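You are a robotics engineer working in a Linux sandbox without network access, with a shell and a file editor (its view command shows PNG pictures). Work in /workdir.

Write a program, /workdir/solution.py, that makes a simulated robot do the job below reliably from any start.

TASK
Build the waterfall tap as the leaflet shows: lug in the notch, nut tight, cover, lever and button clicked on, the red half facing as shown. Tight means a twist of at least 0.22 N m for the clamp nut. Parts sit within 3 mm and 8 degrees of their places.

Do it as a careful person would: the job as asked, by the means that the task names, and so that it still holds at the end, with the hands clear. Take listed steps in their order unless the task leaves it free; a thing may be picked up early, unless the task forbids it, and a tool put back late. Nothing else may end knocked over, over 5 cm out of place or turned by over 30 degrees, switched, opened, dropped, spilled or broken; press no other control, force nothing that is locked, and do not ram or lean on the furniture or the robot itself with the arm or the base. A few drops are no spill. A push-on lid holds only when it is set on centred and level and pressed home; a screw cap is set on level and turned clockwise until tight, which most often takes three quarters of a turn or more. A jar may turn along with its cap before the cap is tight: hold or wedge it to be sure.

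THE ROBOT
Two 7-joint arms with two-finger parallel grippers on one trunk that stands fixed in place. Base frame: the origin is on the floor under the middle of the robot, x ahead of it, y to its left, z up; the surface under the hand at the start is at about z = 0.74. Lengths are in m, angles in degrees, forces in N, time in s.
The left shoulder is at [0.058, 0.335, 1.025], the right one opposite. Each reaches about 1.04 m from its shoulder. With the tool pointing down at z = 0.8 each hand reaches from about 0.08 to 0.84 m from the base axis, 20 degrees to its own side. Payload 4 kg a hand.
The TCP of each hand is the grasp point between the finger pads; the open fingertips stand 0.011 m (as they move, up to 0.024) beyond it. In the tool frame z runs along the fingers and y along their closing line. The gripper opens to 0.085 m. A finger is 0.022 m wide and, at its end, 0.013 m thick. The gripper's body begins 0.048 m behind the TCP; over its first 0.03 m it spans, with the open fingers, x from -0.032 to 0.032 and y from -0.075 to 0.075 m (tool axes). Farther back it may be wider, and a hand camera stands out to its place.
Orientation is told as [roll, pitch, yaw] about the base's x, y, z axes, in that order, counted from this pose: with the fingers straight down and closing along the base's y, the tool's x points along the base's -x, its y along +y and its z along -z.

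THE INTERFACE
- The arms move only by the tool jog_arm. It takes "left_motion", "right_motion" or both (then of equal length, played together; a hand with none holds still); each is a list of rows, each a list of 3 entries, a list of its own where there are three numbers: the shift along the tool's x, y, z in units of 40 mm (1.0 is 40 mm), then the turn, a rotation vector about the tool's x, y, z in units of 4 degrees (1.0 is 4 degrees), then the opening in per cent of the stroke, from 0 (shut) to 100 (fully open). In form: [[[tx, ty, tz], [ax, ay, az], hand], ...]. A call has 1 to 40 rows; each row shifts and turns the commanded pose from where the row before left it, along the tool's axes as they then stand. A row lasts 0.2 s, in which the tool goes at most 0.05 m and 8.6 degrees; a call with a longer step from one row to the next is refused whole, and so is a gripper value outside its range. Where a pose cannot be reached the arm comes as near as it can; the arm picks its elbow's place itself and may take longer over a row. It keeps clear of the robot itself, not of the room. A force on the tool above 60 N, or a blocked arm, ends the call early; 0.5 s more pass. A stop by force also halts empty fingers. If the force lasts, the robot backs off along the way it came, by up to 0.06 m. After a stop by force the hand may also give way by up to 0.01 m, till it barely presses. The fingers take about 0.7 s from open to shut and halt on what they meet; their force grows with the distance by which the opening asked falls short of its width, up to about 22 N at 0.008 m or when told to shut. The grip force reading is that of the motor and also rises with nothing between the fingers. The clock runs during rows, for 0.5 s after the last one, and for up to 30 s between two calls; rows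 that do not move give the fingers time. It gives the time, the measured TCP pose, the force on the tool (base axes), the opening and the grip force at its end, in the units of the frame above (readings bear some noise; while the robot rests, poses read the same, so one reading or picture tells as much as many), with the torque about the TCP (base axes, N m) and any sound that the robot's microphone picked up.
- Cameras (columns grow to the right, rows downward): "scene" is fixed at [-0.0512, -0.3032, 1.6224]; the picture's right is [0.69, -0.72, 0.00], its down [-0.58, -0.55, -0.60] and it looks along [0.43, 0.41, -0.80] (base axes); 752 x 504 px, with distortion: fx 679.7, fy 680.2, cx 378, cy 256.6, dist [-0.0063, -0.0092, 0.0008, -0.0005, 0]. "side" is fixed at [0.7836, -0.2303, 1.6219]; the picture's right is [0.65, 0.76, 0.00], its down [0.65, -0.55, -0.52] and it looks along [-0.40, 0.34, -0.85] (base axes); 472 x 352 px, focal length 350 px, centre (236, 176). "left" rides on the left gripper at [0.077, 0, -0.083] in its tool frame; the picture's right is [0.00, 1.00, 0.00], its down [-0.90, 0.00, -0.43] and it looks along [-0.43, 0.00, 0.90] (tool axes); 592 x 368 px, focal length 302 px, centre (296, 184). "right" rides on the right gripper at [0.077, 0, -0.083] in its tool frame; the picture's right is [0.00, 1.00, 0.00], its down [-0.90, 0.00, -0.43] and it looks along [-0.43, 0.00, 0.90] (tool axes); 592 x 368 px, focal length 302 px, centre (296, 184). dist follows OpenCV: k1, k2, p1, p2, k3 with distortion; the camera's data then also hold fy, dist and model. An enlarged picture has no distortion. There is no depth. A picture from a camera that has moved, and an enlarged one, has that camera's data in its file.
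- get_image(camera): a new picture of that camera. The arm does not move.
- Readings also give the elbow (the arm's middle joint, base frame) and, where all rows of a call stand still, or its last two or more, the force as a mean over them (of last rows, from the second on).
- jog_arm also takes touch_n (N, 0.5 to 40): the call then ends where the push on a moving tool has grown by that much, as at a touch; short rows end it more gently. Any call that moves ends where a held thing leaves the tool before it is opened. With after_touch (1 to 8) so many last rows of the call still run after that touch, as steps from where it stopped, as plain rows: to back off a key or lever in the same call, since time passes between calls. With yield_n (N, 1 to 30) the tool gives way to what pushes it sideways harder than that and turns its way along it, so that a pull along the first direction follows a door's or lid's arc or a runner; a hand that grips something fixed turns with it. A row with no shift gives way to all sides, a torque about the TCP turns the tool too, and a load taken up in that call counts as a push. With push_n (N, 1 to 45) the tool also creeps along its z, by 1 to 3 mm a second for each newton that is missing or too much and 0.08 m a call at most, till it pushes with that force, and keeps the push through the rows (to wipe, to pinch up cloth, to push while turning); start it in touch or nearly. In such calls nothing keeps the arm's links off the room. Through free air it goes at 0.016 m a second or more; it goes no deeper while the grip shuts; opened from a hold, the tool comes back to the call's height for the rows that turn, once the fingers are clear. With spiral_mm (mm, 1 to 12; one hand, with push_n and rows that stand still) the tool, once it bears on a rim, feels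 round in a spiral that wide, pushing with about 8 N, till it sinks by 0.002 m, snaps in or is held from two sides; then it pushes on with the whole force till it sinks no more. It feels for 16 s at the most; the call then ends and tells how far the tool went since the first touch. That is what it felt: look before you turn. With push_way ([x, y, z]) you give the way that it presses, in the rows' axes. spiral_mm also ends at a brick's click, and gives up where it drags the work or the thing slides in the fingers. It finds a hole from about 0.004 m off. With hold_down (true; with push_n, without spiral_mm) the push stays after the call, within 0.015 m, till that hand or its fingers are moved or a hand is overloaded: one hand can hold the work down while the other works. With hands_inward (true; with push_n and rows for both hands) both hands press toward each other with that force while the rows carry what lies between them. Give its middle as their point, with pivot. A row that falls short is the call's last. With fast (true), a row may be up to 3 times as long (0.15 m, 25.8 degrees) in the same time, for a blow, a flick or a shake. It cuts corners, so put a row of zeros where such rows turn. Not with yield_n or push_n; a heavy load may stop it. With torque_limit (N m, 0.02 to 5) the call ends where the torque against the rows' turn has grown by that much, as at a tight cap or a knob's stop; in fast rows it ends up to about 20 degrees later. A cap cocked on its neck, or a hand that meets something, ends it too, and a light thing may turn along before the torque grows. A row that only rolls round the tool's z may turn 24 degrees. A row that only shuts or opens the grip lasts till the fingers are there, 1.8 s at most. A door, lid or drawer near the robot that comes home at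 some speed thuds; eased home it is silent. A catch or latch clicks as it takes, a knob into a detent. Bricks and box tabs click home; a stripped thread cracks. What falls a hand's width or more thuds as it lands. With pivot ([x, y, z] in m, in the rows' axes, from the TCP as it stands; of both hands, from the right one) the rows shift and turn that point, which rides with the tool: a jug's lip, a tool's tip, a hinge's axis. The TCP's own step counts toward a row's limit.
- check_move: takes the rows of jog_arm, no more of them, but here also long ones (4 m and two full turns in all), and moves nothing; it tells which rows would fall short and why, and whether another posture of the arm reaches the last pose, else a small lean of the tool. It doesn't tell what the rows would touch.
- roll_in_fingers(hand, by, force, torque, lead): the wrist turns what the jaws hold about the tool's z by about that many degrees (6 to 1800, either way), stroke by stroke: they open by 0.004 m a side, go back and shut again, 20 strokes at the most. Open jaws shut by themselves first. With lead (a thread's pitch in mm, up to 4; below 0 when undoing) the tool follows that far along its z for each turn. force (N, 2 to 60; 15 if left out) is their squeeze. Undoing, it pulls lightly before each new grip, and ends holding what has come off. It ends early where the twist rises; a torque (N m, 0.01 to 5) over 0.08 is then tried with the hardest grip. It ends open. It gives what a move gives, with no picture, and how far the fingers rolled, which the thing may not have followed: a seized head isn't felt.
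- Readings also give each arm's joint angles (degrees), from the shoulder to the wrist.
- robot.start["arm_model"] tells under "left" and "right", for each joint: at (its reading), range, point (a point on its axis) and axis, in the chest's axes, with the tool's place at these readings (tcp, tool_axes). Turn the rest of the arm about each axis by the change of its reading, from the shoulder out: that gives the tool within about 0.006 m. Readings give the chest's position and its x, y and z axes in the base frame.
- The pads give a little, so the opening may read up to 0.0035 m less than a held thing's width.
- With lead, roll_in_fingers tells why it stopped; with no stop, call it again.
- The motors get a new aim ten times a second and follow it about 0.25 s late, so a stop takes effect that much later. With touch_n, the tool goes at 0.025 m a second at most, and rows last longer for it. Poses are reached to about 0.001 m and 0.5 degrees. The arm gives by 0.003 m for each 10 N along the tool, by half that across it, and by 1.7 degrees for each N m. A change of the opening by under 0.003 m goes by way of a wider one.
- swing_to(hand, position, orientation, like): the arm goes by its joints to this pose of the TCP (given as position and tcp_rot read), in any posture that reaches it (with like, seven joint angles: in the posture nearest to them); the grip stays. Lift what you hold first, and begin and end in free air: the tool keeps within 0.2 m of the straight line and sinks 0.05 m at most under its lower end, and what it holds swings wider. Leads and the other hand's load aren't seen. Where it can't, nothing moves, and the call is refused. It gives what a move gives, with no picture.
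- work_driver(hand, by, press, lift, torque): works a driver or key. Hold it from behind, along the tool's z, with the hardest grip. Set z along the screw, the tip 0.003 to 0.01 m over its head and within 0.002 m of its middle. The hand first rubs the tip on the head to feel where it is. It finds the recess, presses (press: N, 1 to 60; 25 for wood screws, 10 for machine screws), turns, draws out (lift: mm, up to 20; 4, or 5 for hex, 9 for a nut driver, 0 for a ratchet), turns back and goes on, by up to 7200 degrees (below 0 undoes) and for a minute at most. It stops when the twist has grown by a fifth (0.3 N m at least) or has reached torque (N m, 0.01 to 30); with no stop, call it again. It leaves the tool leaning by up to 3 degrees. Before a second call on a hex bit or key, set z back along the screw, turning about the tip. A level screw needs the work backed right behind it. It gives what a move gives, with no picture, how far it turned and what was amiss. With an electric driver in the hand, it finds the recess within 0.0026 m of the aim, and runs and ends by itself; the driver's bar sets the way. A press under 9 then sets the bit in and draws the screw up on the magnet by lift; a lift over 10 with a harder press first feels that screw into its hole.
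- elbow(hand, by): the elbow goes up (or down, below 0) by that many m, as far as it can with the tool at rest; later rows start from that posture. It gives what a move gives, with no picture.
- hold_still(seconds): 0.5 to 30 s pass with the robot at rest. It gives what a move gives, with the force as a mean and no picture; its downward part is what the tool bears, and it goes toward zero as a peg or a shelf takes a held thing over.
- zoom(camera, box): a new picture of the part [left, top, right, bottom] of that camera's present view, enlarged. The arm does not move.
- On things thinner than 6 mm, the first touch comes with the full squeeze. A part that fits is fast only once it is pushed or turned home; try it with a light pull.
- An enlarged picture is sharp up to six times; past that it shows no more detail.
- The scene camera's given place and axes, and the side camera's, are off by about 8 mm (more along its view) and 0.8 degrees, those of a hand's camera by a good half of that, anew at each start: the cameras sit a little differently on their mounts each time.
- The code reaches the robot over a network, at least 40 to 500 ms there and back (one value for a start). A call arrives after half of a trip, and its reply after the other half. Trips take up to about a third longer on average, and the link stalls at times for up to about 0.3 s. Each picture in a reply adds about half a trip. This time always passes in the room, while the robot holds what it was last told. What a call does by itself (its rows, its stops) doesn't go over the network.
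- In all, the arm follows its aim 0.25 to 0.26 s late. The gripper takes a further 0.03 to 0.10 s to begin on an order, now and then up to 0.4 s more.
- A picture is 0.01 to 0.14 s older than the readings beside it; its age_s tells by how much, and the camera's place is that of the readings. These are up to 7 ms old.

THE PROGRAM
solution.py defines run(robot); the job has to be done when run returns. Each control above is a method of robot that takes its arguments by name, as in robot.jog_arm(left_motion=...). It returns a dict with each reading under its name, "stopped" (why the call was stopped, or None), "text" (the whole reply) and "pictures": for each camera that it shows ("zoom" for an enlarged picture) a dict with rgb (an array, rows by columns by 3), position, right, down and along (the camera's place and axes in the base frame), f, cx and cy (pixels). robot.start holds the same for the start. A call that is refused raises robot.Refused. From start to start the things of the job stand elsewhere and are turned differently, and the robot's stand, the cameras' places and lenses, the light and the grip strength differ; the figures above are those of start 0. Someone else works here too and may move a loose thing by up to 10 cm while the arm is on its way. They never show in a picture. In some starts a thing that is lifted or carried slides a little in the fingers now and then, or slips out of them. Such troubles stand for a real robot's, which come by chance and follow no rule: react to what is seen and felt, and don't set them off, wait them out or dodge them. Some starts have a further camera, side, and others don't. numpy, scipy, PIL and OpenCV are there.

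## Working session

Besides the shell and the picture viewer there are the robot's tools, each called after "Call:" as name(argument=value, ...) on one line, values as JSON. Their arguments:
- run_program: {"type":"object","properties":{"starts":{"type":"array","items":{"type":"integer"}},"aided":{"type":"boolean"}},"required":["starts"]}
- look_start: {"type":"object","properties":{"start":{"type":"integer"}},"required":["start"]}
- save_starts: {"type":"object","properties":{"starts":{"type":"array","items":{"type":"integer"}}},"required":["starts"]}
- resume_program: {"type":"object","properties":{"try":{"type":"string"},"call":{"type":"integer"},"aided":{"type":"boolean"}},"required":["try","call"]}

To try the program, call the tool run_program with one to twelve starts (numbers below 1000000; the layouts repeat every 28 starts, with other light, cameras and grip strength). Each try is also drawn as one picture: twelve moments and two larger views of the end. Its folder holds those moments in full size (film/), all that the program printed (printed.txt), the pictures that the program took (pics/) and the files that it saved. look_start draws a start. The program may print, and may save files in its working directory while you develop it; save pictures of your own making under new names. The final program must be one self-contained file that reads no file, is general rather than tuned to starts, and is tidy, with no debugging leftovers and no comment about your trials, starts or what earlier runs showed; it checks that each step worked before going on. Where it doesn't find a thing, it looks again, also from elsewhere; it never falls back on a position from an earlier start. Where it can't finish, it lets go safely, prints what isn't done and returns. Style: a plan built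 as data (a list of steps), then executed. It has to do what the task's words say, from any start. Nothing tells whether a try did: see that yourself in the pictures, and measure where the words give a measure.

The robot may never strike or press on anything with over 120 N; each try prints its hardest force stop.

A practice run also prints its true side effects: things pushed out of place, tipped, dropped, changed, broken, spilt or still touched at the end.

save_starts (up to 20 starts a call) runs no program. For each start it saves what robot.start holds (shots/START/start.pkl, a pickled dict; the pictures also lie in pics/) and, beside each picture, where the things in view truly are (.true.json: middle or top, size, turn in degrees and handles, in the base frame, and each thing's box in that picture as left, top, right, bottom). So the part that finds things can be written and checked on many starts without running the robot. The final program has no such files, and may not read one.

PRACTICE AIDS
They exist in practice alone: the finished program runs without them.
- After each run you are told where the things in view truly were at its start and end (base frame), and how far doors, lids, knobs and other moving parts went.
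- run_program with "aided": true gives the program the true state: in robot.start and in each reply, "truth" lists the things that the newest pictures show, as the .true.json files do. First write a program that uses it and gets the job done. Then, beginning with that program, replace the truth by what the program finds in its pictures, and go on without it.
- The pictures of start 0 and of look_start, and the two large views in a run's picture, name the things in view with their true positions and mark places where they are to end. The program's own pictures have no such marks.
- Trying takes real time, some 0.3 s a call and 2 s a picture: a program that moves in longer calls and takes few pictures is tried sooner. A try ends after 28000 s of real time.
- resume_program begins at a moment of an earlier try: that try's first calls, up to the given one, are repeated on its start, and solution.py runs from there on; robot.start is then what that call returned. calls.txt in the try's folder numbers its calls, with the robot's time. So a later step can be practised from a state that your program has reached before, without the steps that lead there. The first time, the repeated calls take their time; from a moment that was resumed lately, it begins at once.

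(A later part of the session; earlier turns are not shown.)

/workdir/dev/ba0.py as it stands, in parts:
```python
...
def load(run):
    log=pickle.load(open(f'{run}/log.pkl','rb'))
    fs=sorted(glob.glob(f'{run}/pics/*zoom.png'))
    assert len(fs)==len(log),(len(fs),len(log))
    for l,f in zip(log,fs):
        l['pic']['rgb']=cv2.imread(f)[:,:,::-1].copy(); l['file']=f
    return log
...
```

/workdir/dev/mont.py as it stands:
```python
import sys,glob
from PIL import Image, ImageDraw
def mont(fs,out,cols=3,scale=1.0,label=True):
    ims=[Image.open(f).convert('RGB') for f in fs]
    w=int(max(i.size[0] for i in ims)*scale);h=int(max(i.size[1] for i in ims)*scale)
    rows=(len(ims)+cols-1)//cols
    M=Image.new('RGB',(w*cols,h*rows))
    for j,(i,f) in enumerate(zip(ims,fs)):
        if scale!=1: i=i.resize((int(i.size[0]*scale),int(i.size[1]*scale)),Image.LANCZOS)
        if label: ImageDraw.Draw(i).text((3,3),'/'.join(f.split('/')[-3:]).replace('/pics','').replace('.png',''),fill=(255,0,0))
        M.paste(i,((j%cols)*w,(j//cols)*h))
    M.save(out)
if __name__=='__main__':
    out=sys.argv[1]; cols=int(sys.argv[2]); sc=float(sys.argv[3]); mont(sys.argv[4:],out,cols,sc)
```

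View /workdir/v/a.png

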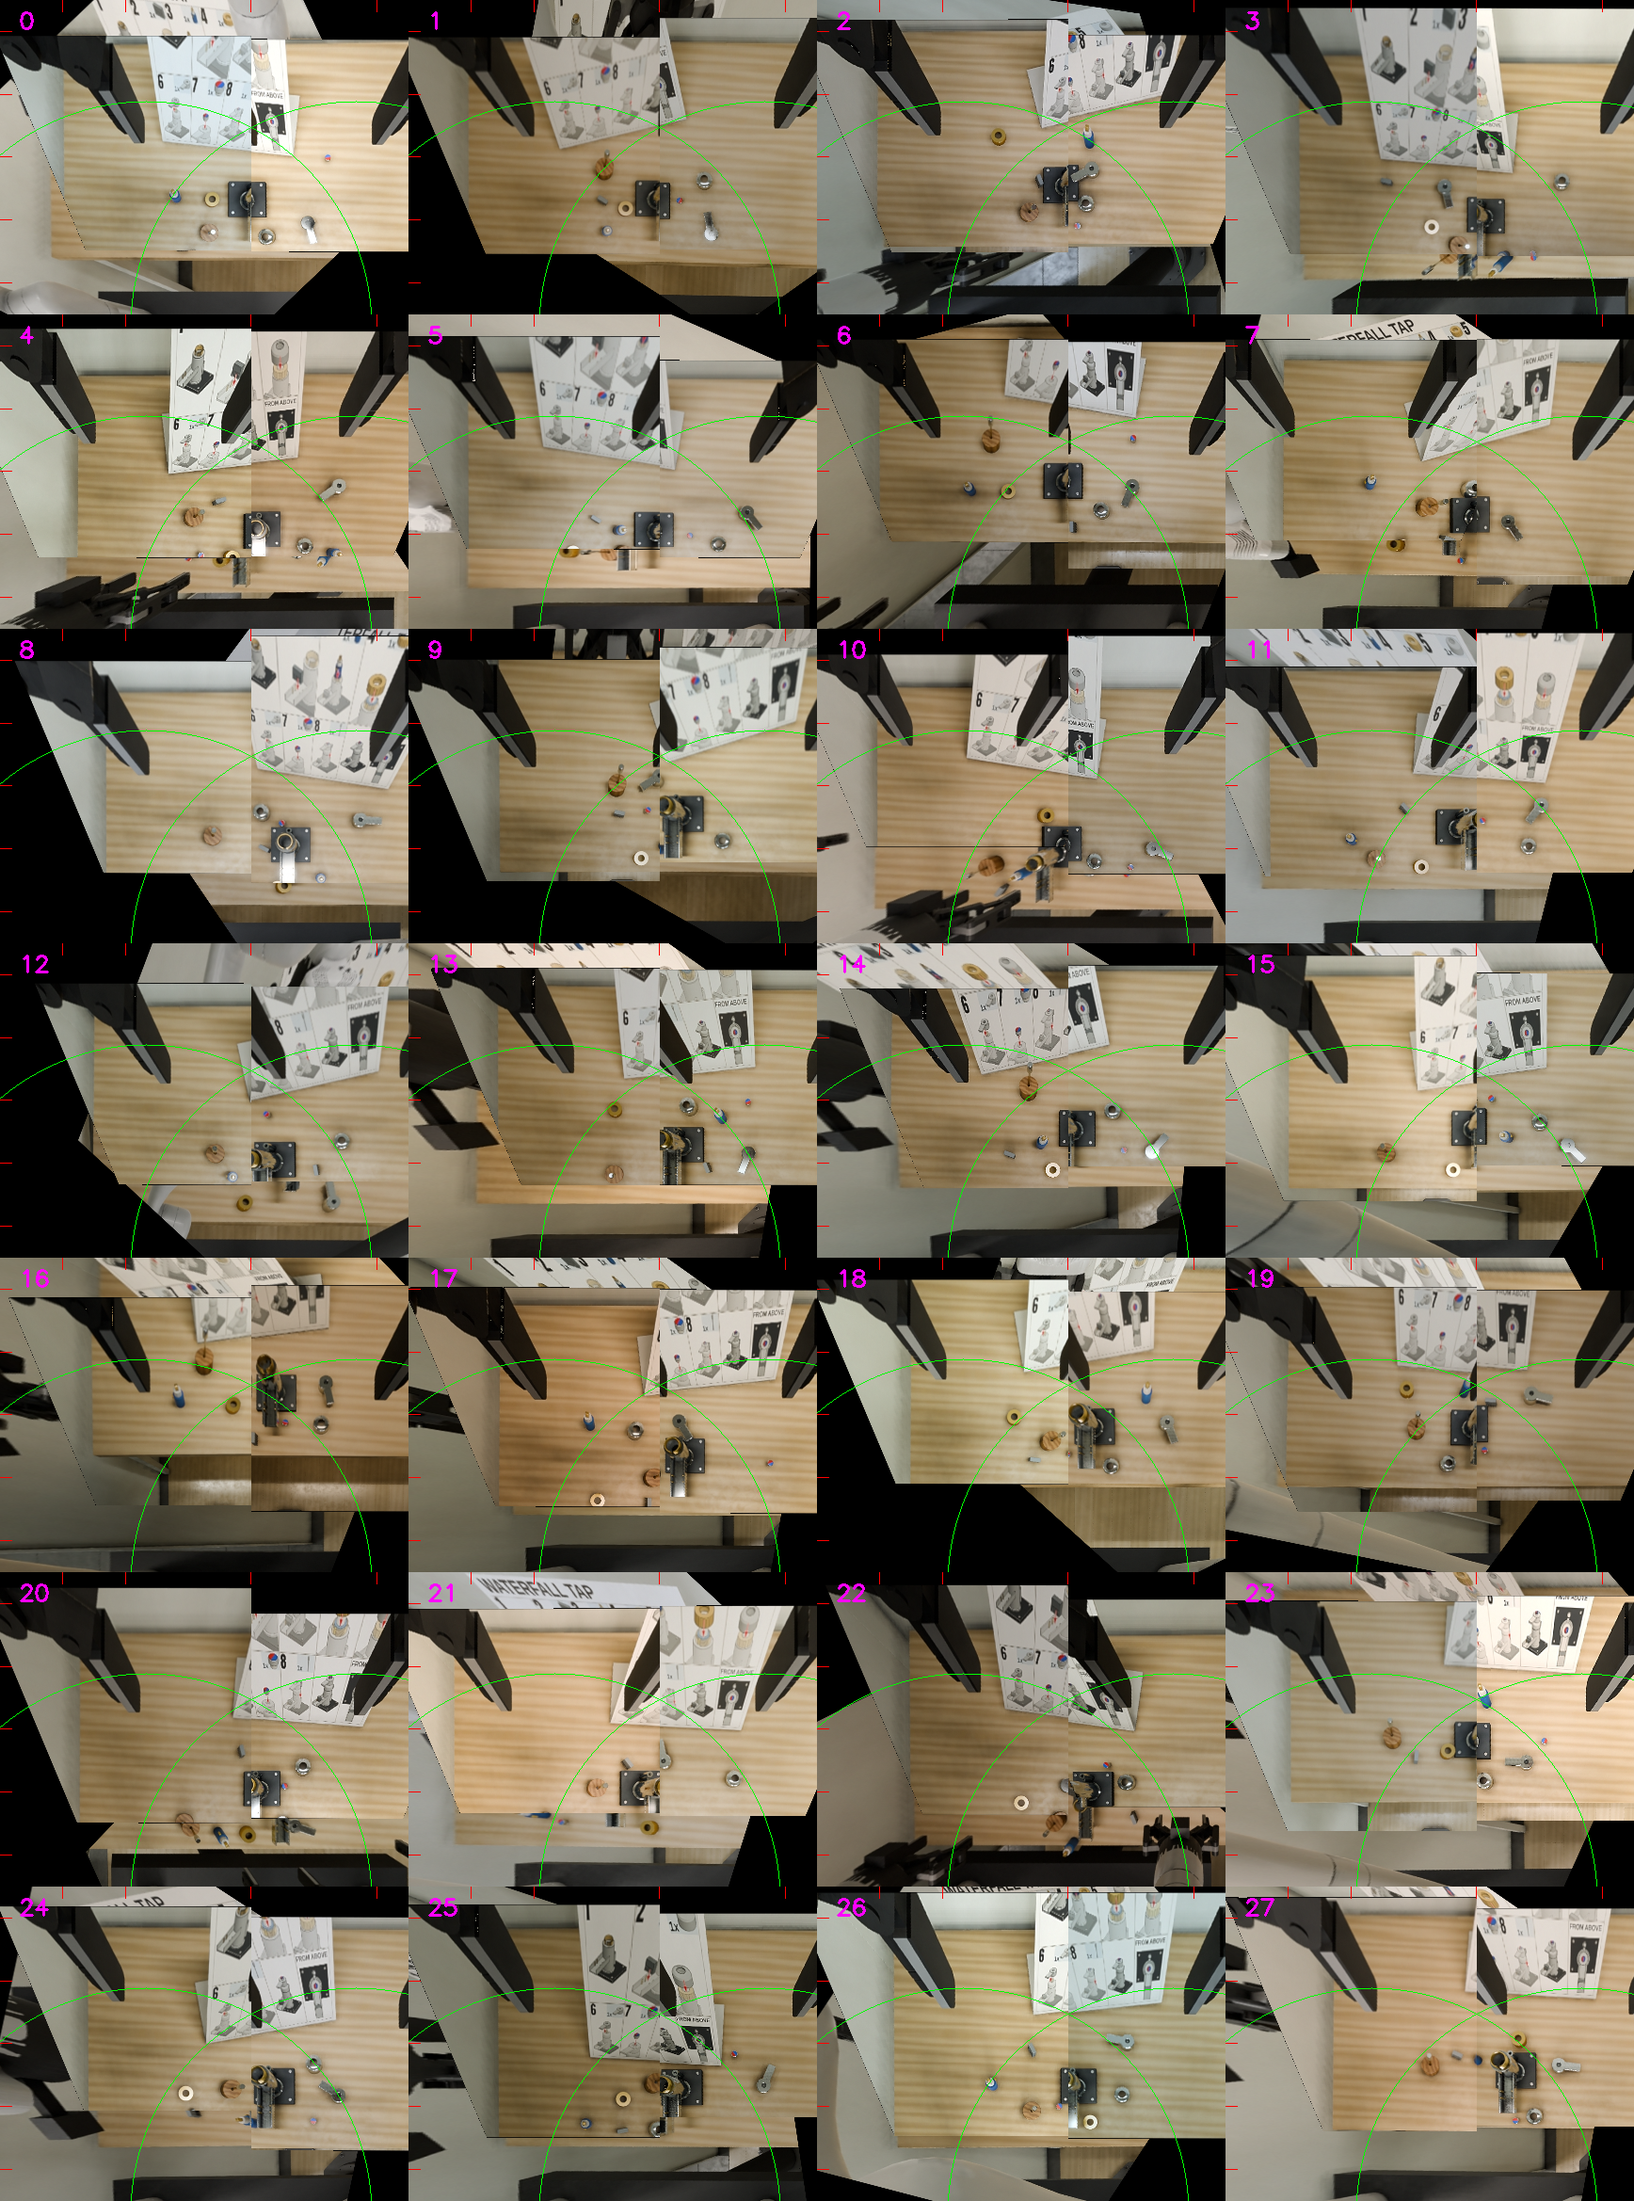

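```bash
cd /workdir; ls runs/006_start0/pics | grep png | wc -l; ls runs/007_start0/pics | grep png | wc -l; python3 dev/mont.py v/a.png 3 0.9 $(ls runs/006_start0/pics/*zoom.png | head -12); python3 - <<'E'
import pickle,json
d=pickle.load(open('shots/0/start.pkl','rb'))
print(json.dumps(d['arm_model'],default=str)[:2600])
for s in range(28):
    d=pickle.load(open(f'shots/{s}/start.pkl','rb'))
    print(s,[ (k,round(p['f']),'dist' in p, p['rgb'].shape[:2]) for k,p in d['pictures'].items() if k in('left','right')], d['pictures']['scene']['position'])
E
```

```text
40
50
{"left": {"at": [-20.92, 21.52, -62.35, 86.69, 19.1, 83.31, 138.02], "range": [[-175.0, 175.0], [-126.0, 126.0], [-175.0, 175.0], [2.0, 145.0], [-175.0, 175.0], [-117.0, 117.0], [-175.0, 175.0]], "point": [[0.06, 0.33, -0.1284], [0.0581, 0.335, 0.0], [0.1279, 0.3685, 0.1957], [0.1961, 0.3915, 0.3935], [0.3461, 0.2483, 0.3713], [0.4242, 0.1778, 0.359], [0.4241, 0.1776, 0.1916]], "axis": [[0.0, 0.0, -1.0], [-0.3571, 0.9341, 0.0], [0.3427, 0.131, 0.9303], [0.604, 0.7277, -0.325], [0.7381, -0.6646, -0.1162], [0.6691, 0.7431, 0.0], [0.0002, -0.0002, -1.0]], "slides": [false, false, false, false, false, false, false], "tcp": [0.4241, 0.1776, 0.0495], "tool_axes": [[-1.0, 0.0004, -0.0002], [0.0004, 1.0, -0.0002], [0.0002, -0.0002, -1.0]]}, "right": {"at": [-15.75, 16.04, -48.73, 89.17, 12.15, 80.23, 146.04], "range": [[-175.0, 175.0], [-126.0, 126.0], [-175.0, 175.0], [2.0, 145.0], [-175.0, 175.0], [-117.0, 117.0], [-175.0, 175.0]], "point": [[0.06, -0.33, -0.1284], [0.0585, -0.3352, 0.0], [0.1128, -0.3571, 0.2022], [0.1654, -0.3676, 0.4057], [0.3326, -0.2476, 0.3719], [0.4192, -0.1892, 0.3541], [0.4192, -0.1889, 0.1866]], "axis": [[0.0, 0.0, 1.0], [0.2715, 0.9624, 0.0], [-0.2659, 0.075, -0.9611], [-0.5161, 0.831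, 0.2077], [-0.818, -0.5501, 0.1684], [-0.558, 0.8299, 0.0002], [-0.001, -0.001, 1.0]], "slides": [false, false, false, false, false, false, false], "tcp": [0.4194, -0.1888, 0.0446], "tool_axes": [[-1.0, 0.0007, -0.001], [0.0007, 1.0, 0.001], [0.001, 0.001, -1.0]]}}
0 [('right', 302, False, (368, 592)), ('left', 302, False, (368, 592))] [-0.0512 -0.3032  1.6224]
1 [('right', 302, False, (368, 592)), ('left', 302, False, (368, 592))] [-0.0599  0.3435  1.4597]
2 [('right', 302, False, (368, 592)), ('left', 302, False, (368, 592))] [ 0.6408 -0.6447  1.5262]
3 [('right', 302, False, (368, 592)), ('left', 302, False, (368, 592))] [ 0.7724 -0.5747  1.3648]
4 [('right', 302, False, (368, 592)), ('left', 302, False, (368, 592))] [ 0.6811 -0.5034  1.5009]
5 [('right', 302, False, (368, 592)), ('left', 302, False, (368, 592))] [ 0.3414 -1.0324  1.6678]
6 [('right', 302, False, (368, 592)), ('left', 302, False, (368, 592))] [ 0.9371 -0.4171  1.4522]
7 [('right', 302, False, (368, 592)), ('left', 302, False, (368, 592))] [ 0.2824 -0.5218  1.5809]
8 [('right', 302, False, (368, 592)), ('left', 302, False, (368, 592))] [0.0846 0.2788 1.5761]
9 [('right', 302, False, (368, 592)), ('left', 302, False, (368, 592))] [-0.1189  0.2117  1.51  ]
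10 [('right', 302, False, (368, 592)), ('left', 302, False, (368, 592))] [ 0.6715 -0.5368  1.5757]
11 [('right', 302, False, (368, 592)), ('left', 302, False, (368, 592))] [ 0.243  -0.6209  1.3386]
12 [('right', 302, False, (368, 592)), ('left', 302, False, (368, 592))] [-0.2853  0.4689  1.7227]
13 [('right', 302, False, (368, 592)), ('left', 302, False, (368, 592))] [ 0.3236 -0.7452  1.4053]
14 [('right', 302, False, (368, 592)), ('left', 302, False, (368, 592))] [ 0.3942 -0.7461  1.3951]
15 [('right', 302, False, (368, 592)), ('left', 302, False, (368, 592))] [ 0.1491 -0.6859  1.3478]
16 [('right', 302, False, (368, 592)), ('left', 302, False, (368, 592))] [ 0.2168 -0.9648  1.5268]
17 [('right', 302, False, (368, 592)), ('left', 302, False, (368, 592))] [ 0.2999 -0.8122  1.3772]
18 [('right', 302, False, (368, 592)), ('left', 302, False, (368, 592))] [0.0313 0.3217 1.4895]
19 [('right', 302, False, (368, 592)), ('left', 302, False, (368, 592))] [ 0.1182 -0.6278  1.3541]
20 [('right', 302, False, (368, 592)), ('left', 302, False, (368, 592))] [0.7574 0.4278 1.5297]
21 [('right', 302, False, (368, 592)), ('left', 302, False, (368, 592))] [ 0.2433 -0.6188  1.4402]
22 [('right', 302, False, (368, 592)), ('left', 302, False, (368, 592))] [ 0.7718 -0.3857  1.6304]
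23 [('right', 302, False, (368, 592)), ('left', 302, False, (368, 592))] [ 0.1336 -0.9592  1.5663]
24 [('right', 302, False, (368, 592)), ('left', 302, False, (368, 592))] [ 0.2889 -0.6701  1.4329]
25 [('right', 302, False, (368, 592)), ('left', 302, False, (368, 592))] [ 0.4662 -0.7696  1.338 ]
26 [('right', 302, False, (368, 592)), ('left', 302, False, (368, 592))] [ 0.2171 -0.5238  1.5861]
27 [('right', 302, False, (368, 592)), ('left', 302, False, (368, 592))] [ 0.3294 -0.8246  1.3727]
```

View /workdir/v/a.png

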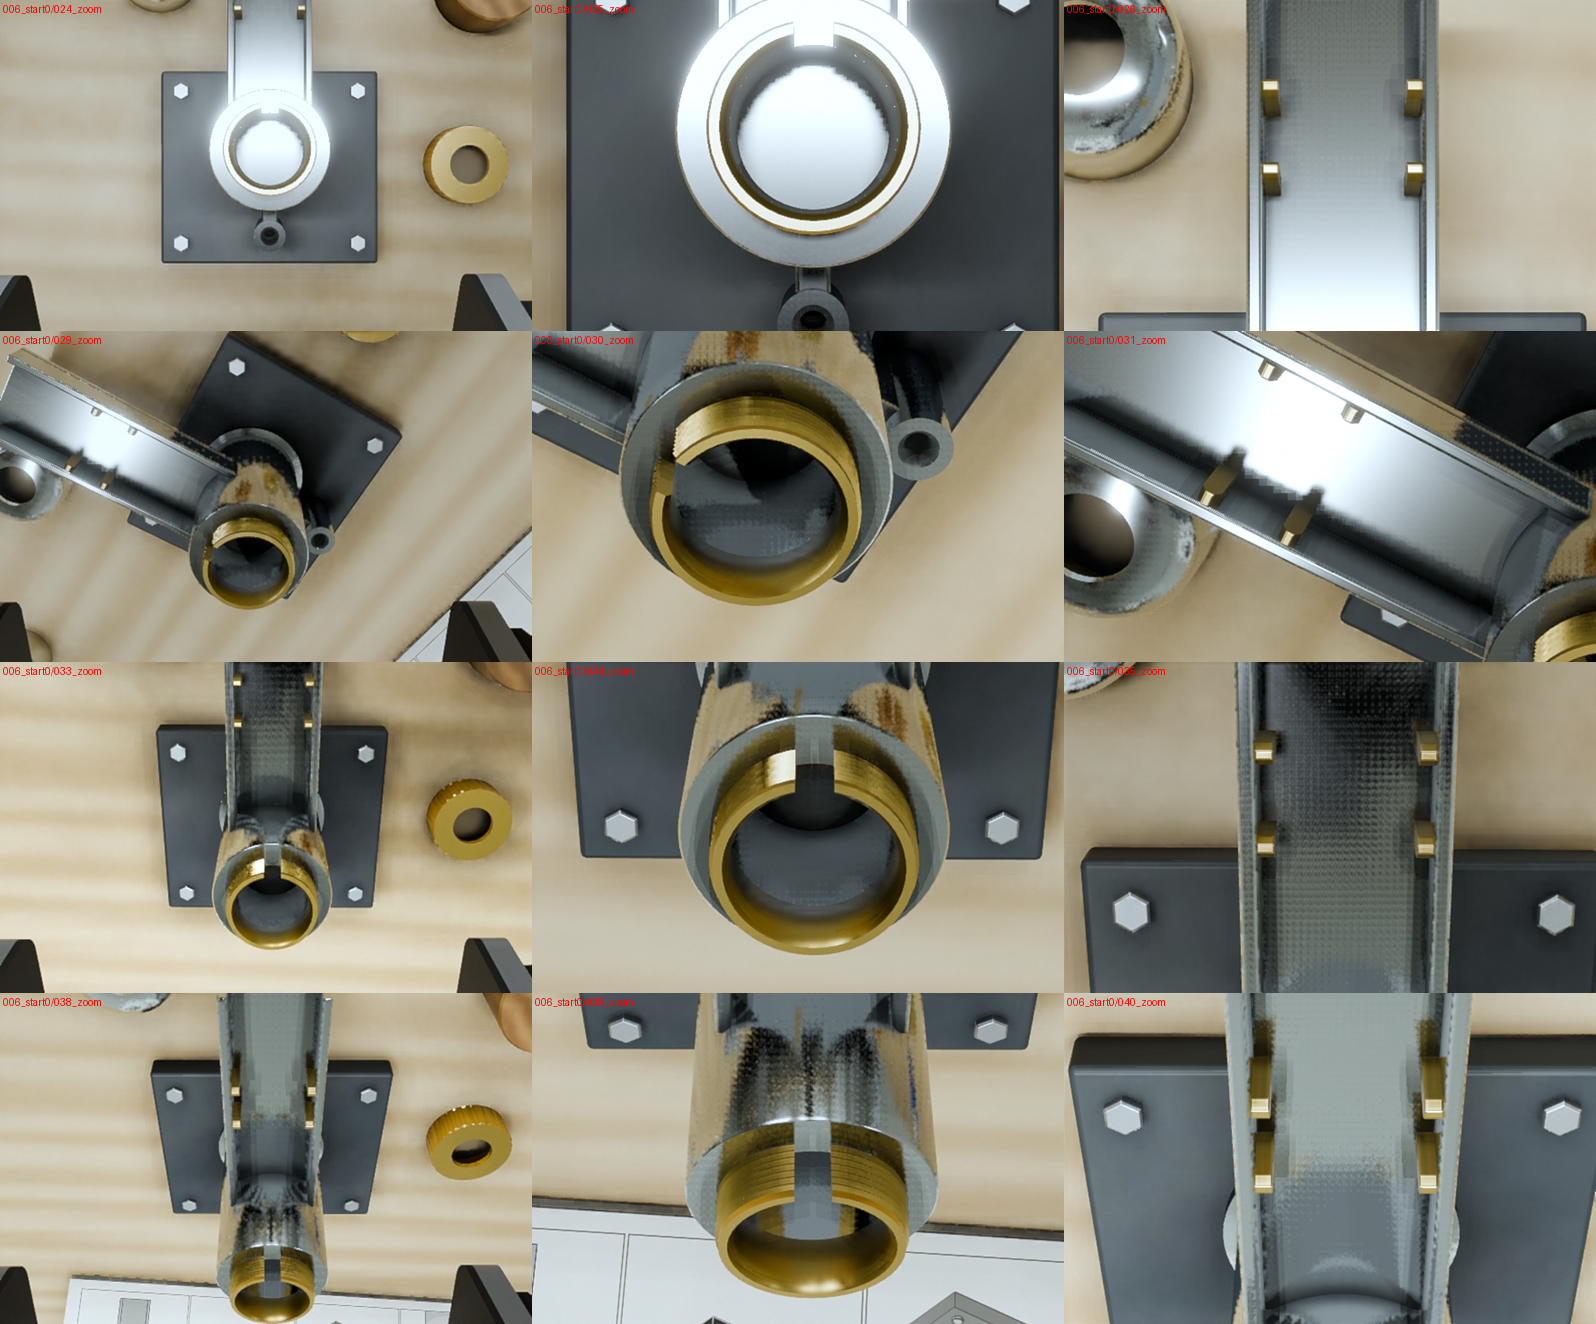

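```bash
cd /workdir; python3 dev/mont.py v/a.png 5 0.58 $(ls runs/007_start0/pics/*zoom.png | head -35); python3 dev/mont.py v/b.png 4 0.7 $(ls runs/010_start0/pics/*zoom.png runs/013_start0/pics/*zoom.png| head -24)
```

```text
(no output)
```

View /workdir/v/a.png

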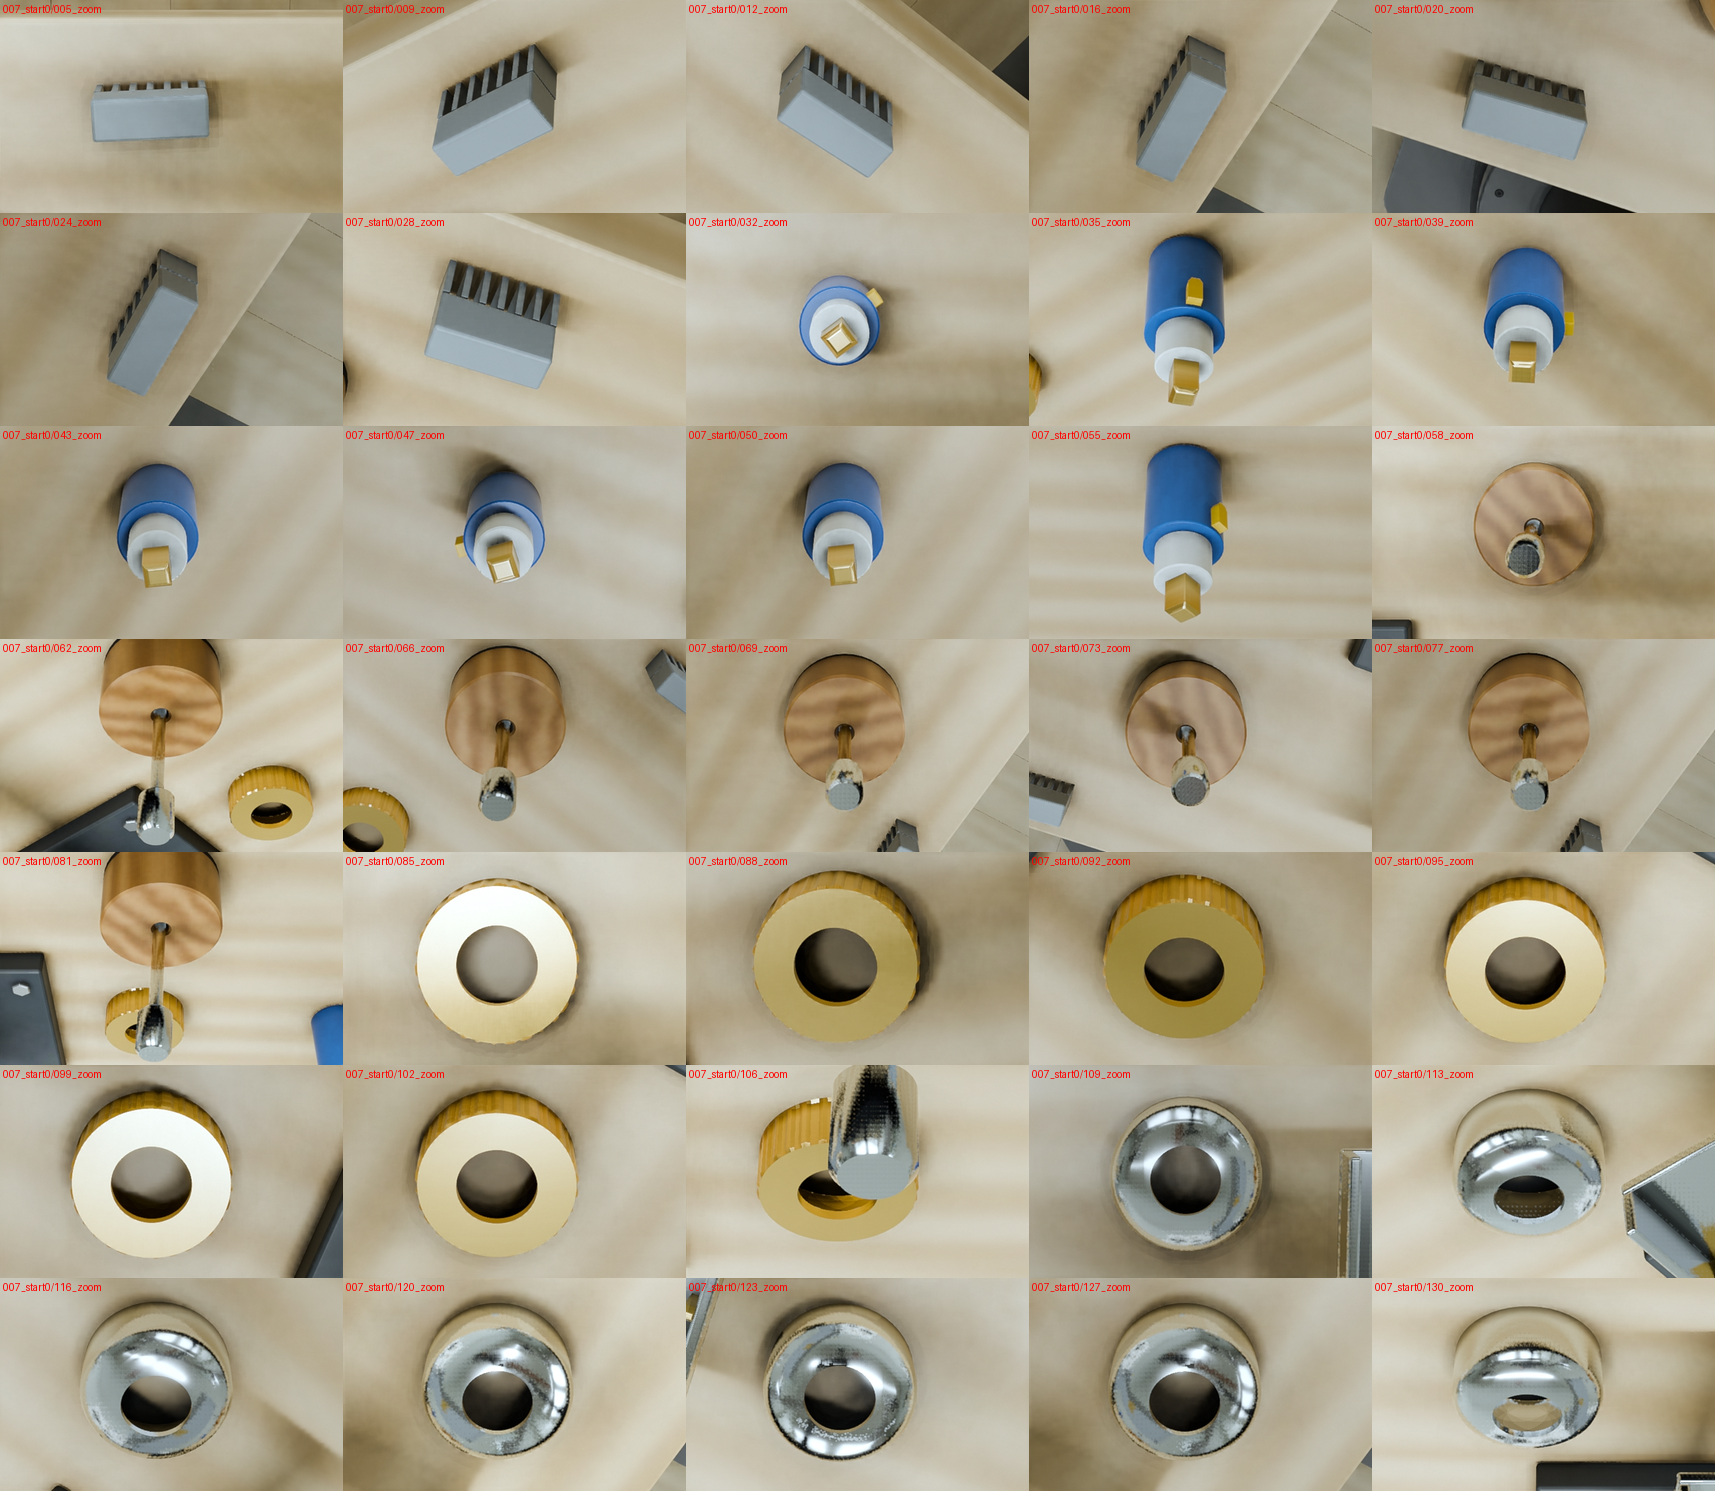

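View /workdir/v/b.png

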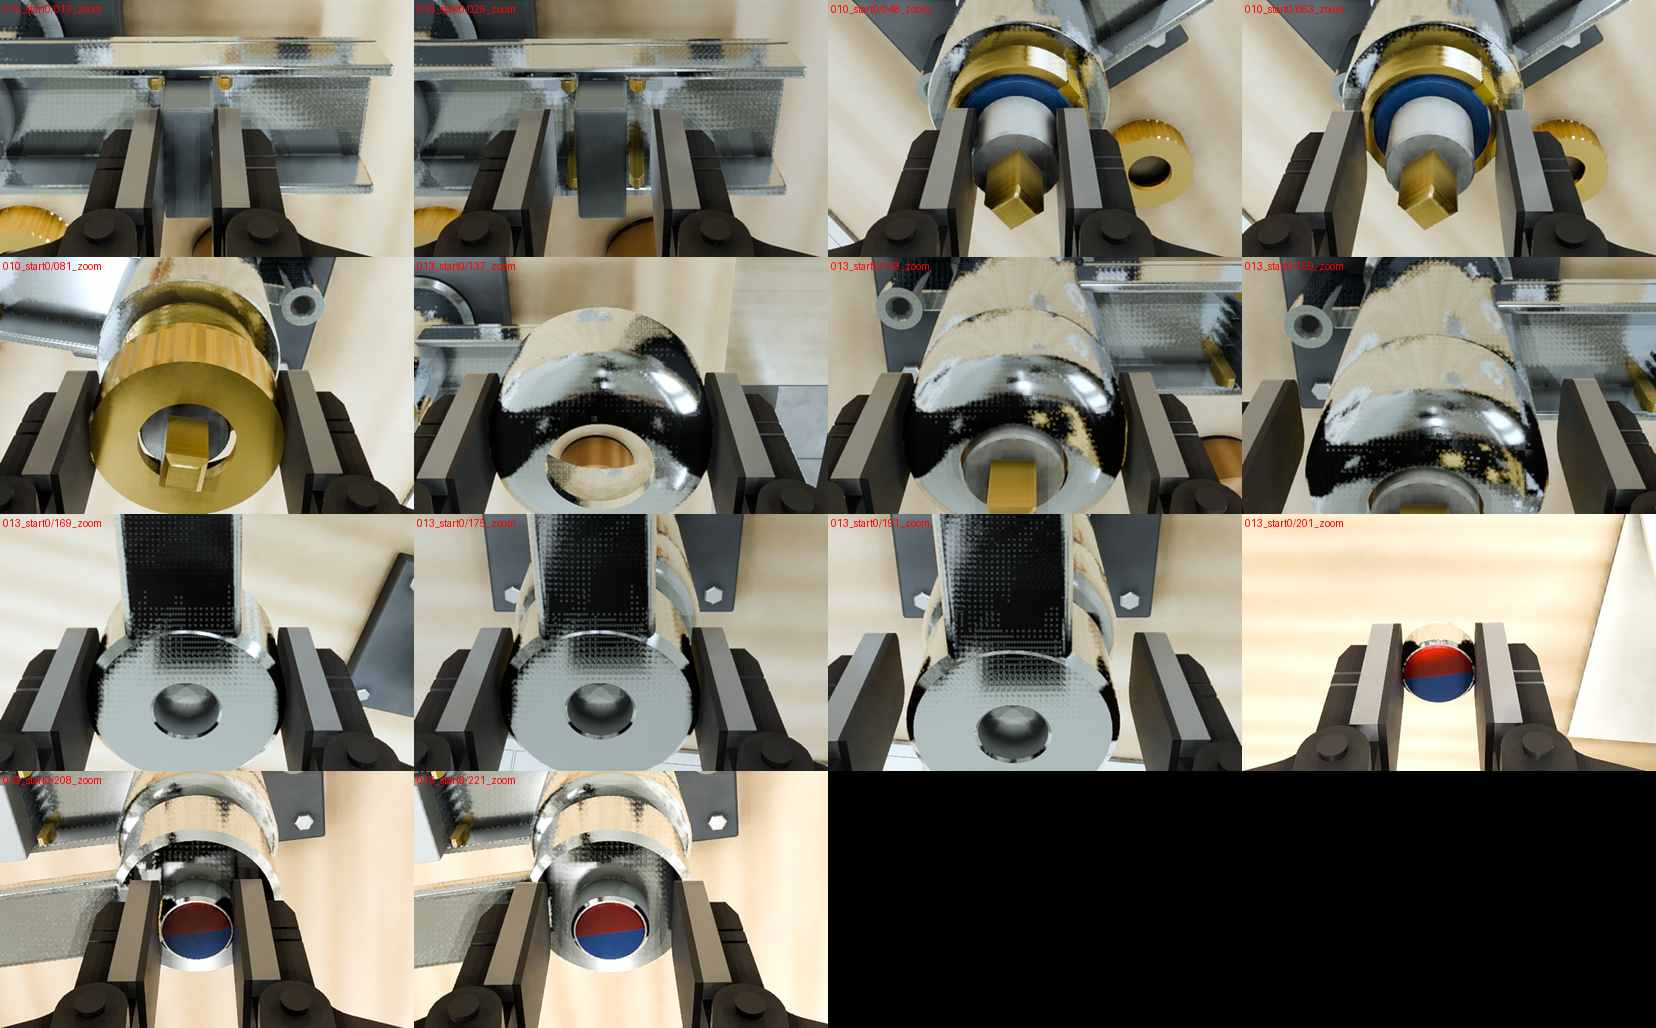

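```bash
cd /workdir; df -h . | tail -1; ls runs/007_start0 runs/007_start0/pics | head -20; cat runs/007_start0/pics/005_zoom.json; head -30 runs/010_start0/calls.txt | cut -c1-200; python3 dev/mont.py v/a.png 4 0.7 $(ls runs/007_start0/pics/*zoom.png | tail -15)
```

```text
/dev/vda        252G  1.6G   80G   2% /
runs/007_start0:
calls.txt
film
film.png
log.pkl
pics
printed.txt
solution.py

runs/007_start0/pics:
000_left.json
000_left.png
000_right.json
000_right.png
000_scene.json
000_scene.png
000_side.json
000_side.png
005_zoom.json
005_zoom.png
{"position": [0.2431, 0.1995, 1.0403], "right": [-0.0005, 1.0, 0.0004], "down": [0.9851, 0.0004, 0.1722], "along": [0.1722, 0.0005, -0.9851], "f": 1789.6, "cx": 293.0, "cy": 172.1, "age_s": 0.018}1 3.7 s jog_arm
2 5.4 s jog_arm
3 8.7 s jog_arm
4 11.3 s jog_arm
5 13.8 s jog_arm
6 15.7 s jog_arm
7 17.2 s jog_arm
8 19.2 s jog_arm
9 21.3 s jog_arm
10 22.8 s jog_arm
11 25.3 s jog_arm
12 28.0 s jog_arm
13 32.7 s jog_arm
14 33.1 s zoom
15 35.3 s jog_arm
16 37.1 s jog_arm
17 39.1 s jog_arm
18 41.1 s jog_arm
19 43.0 s jog_arm
20 44.8 s jog_arm
21 46.6 s jog_arm
22 47.0 s zoom
23 48.6 s jog_arm
24 49.9 s jog_arm
25 53.2 s jog_arm
26 54.9 s jog_arm
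27 57.4 s jog_arm
28 59.2 s jog_arm
29 60.7 s jog_arm
30 62.4 s jog_arm
```

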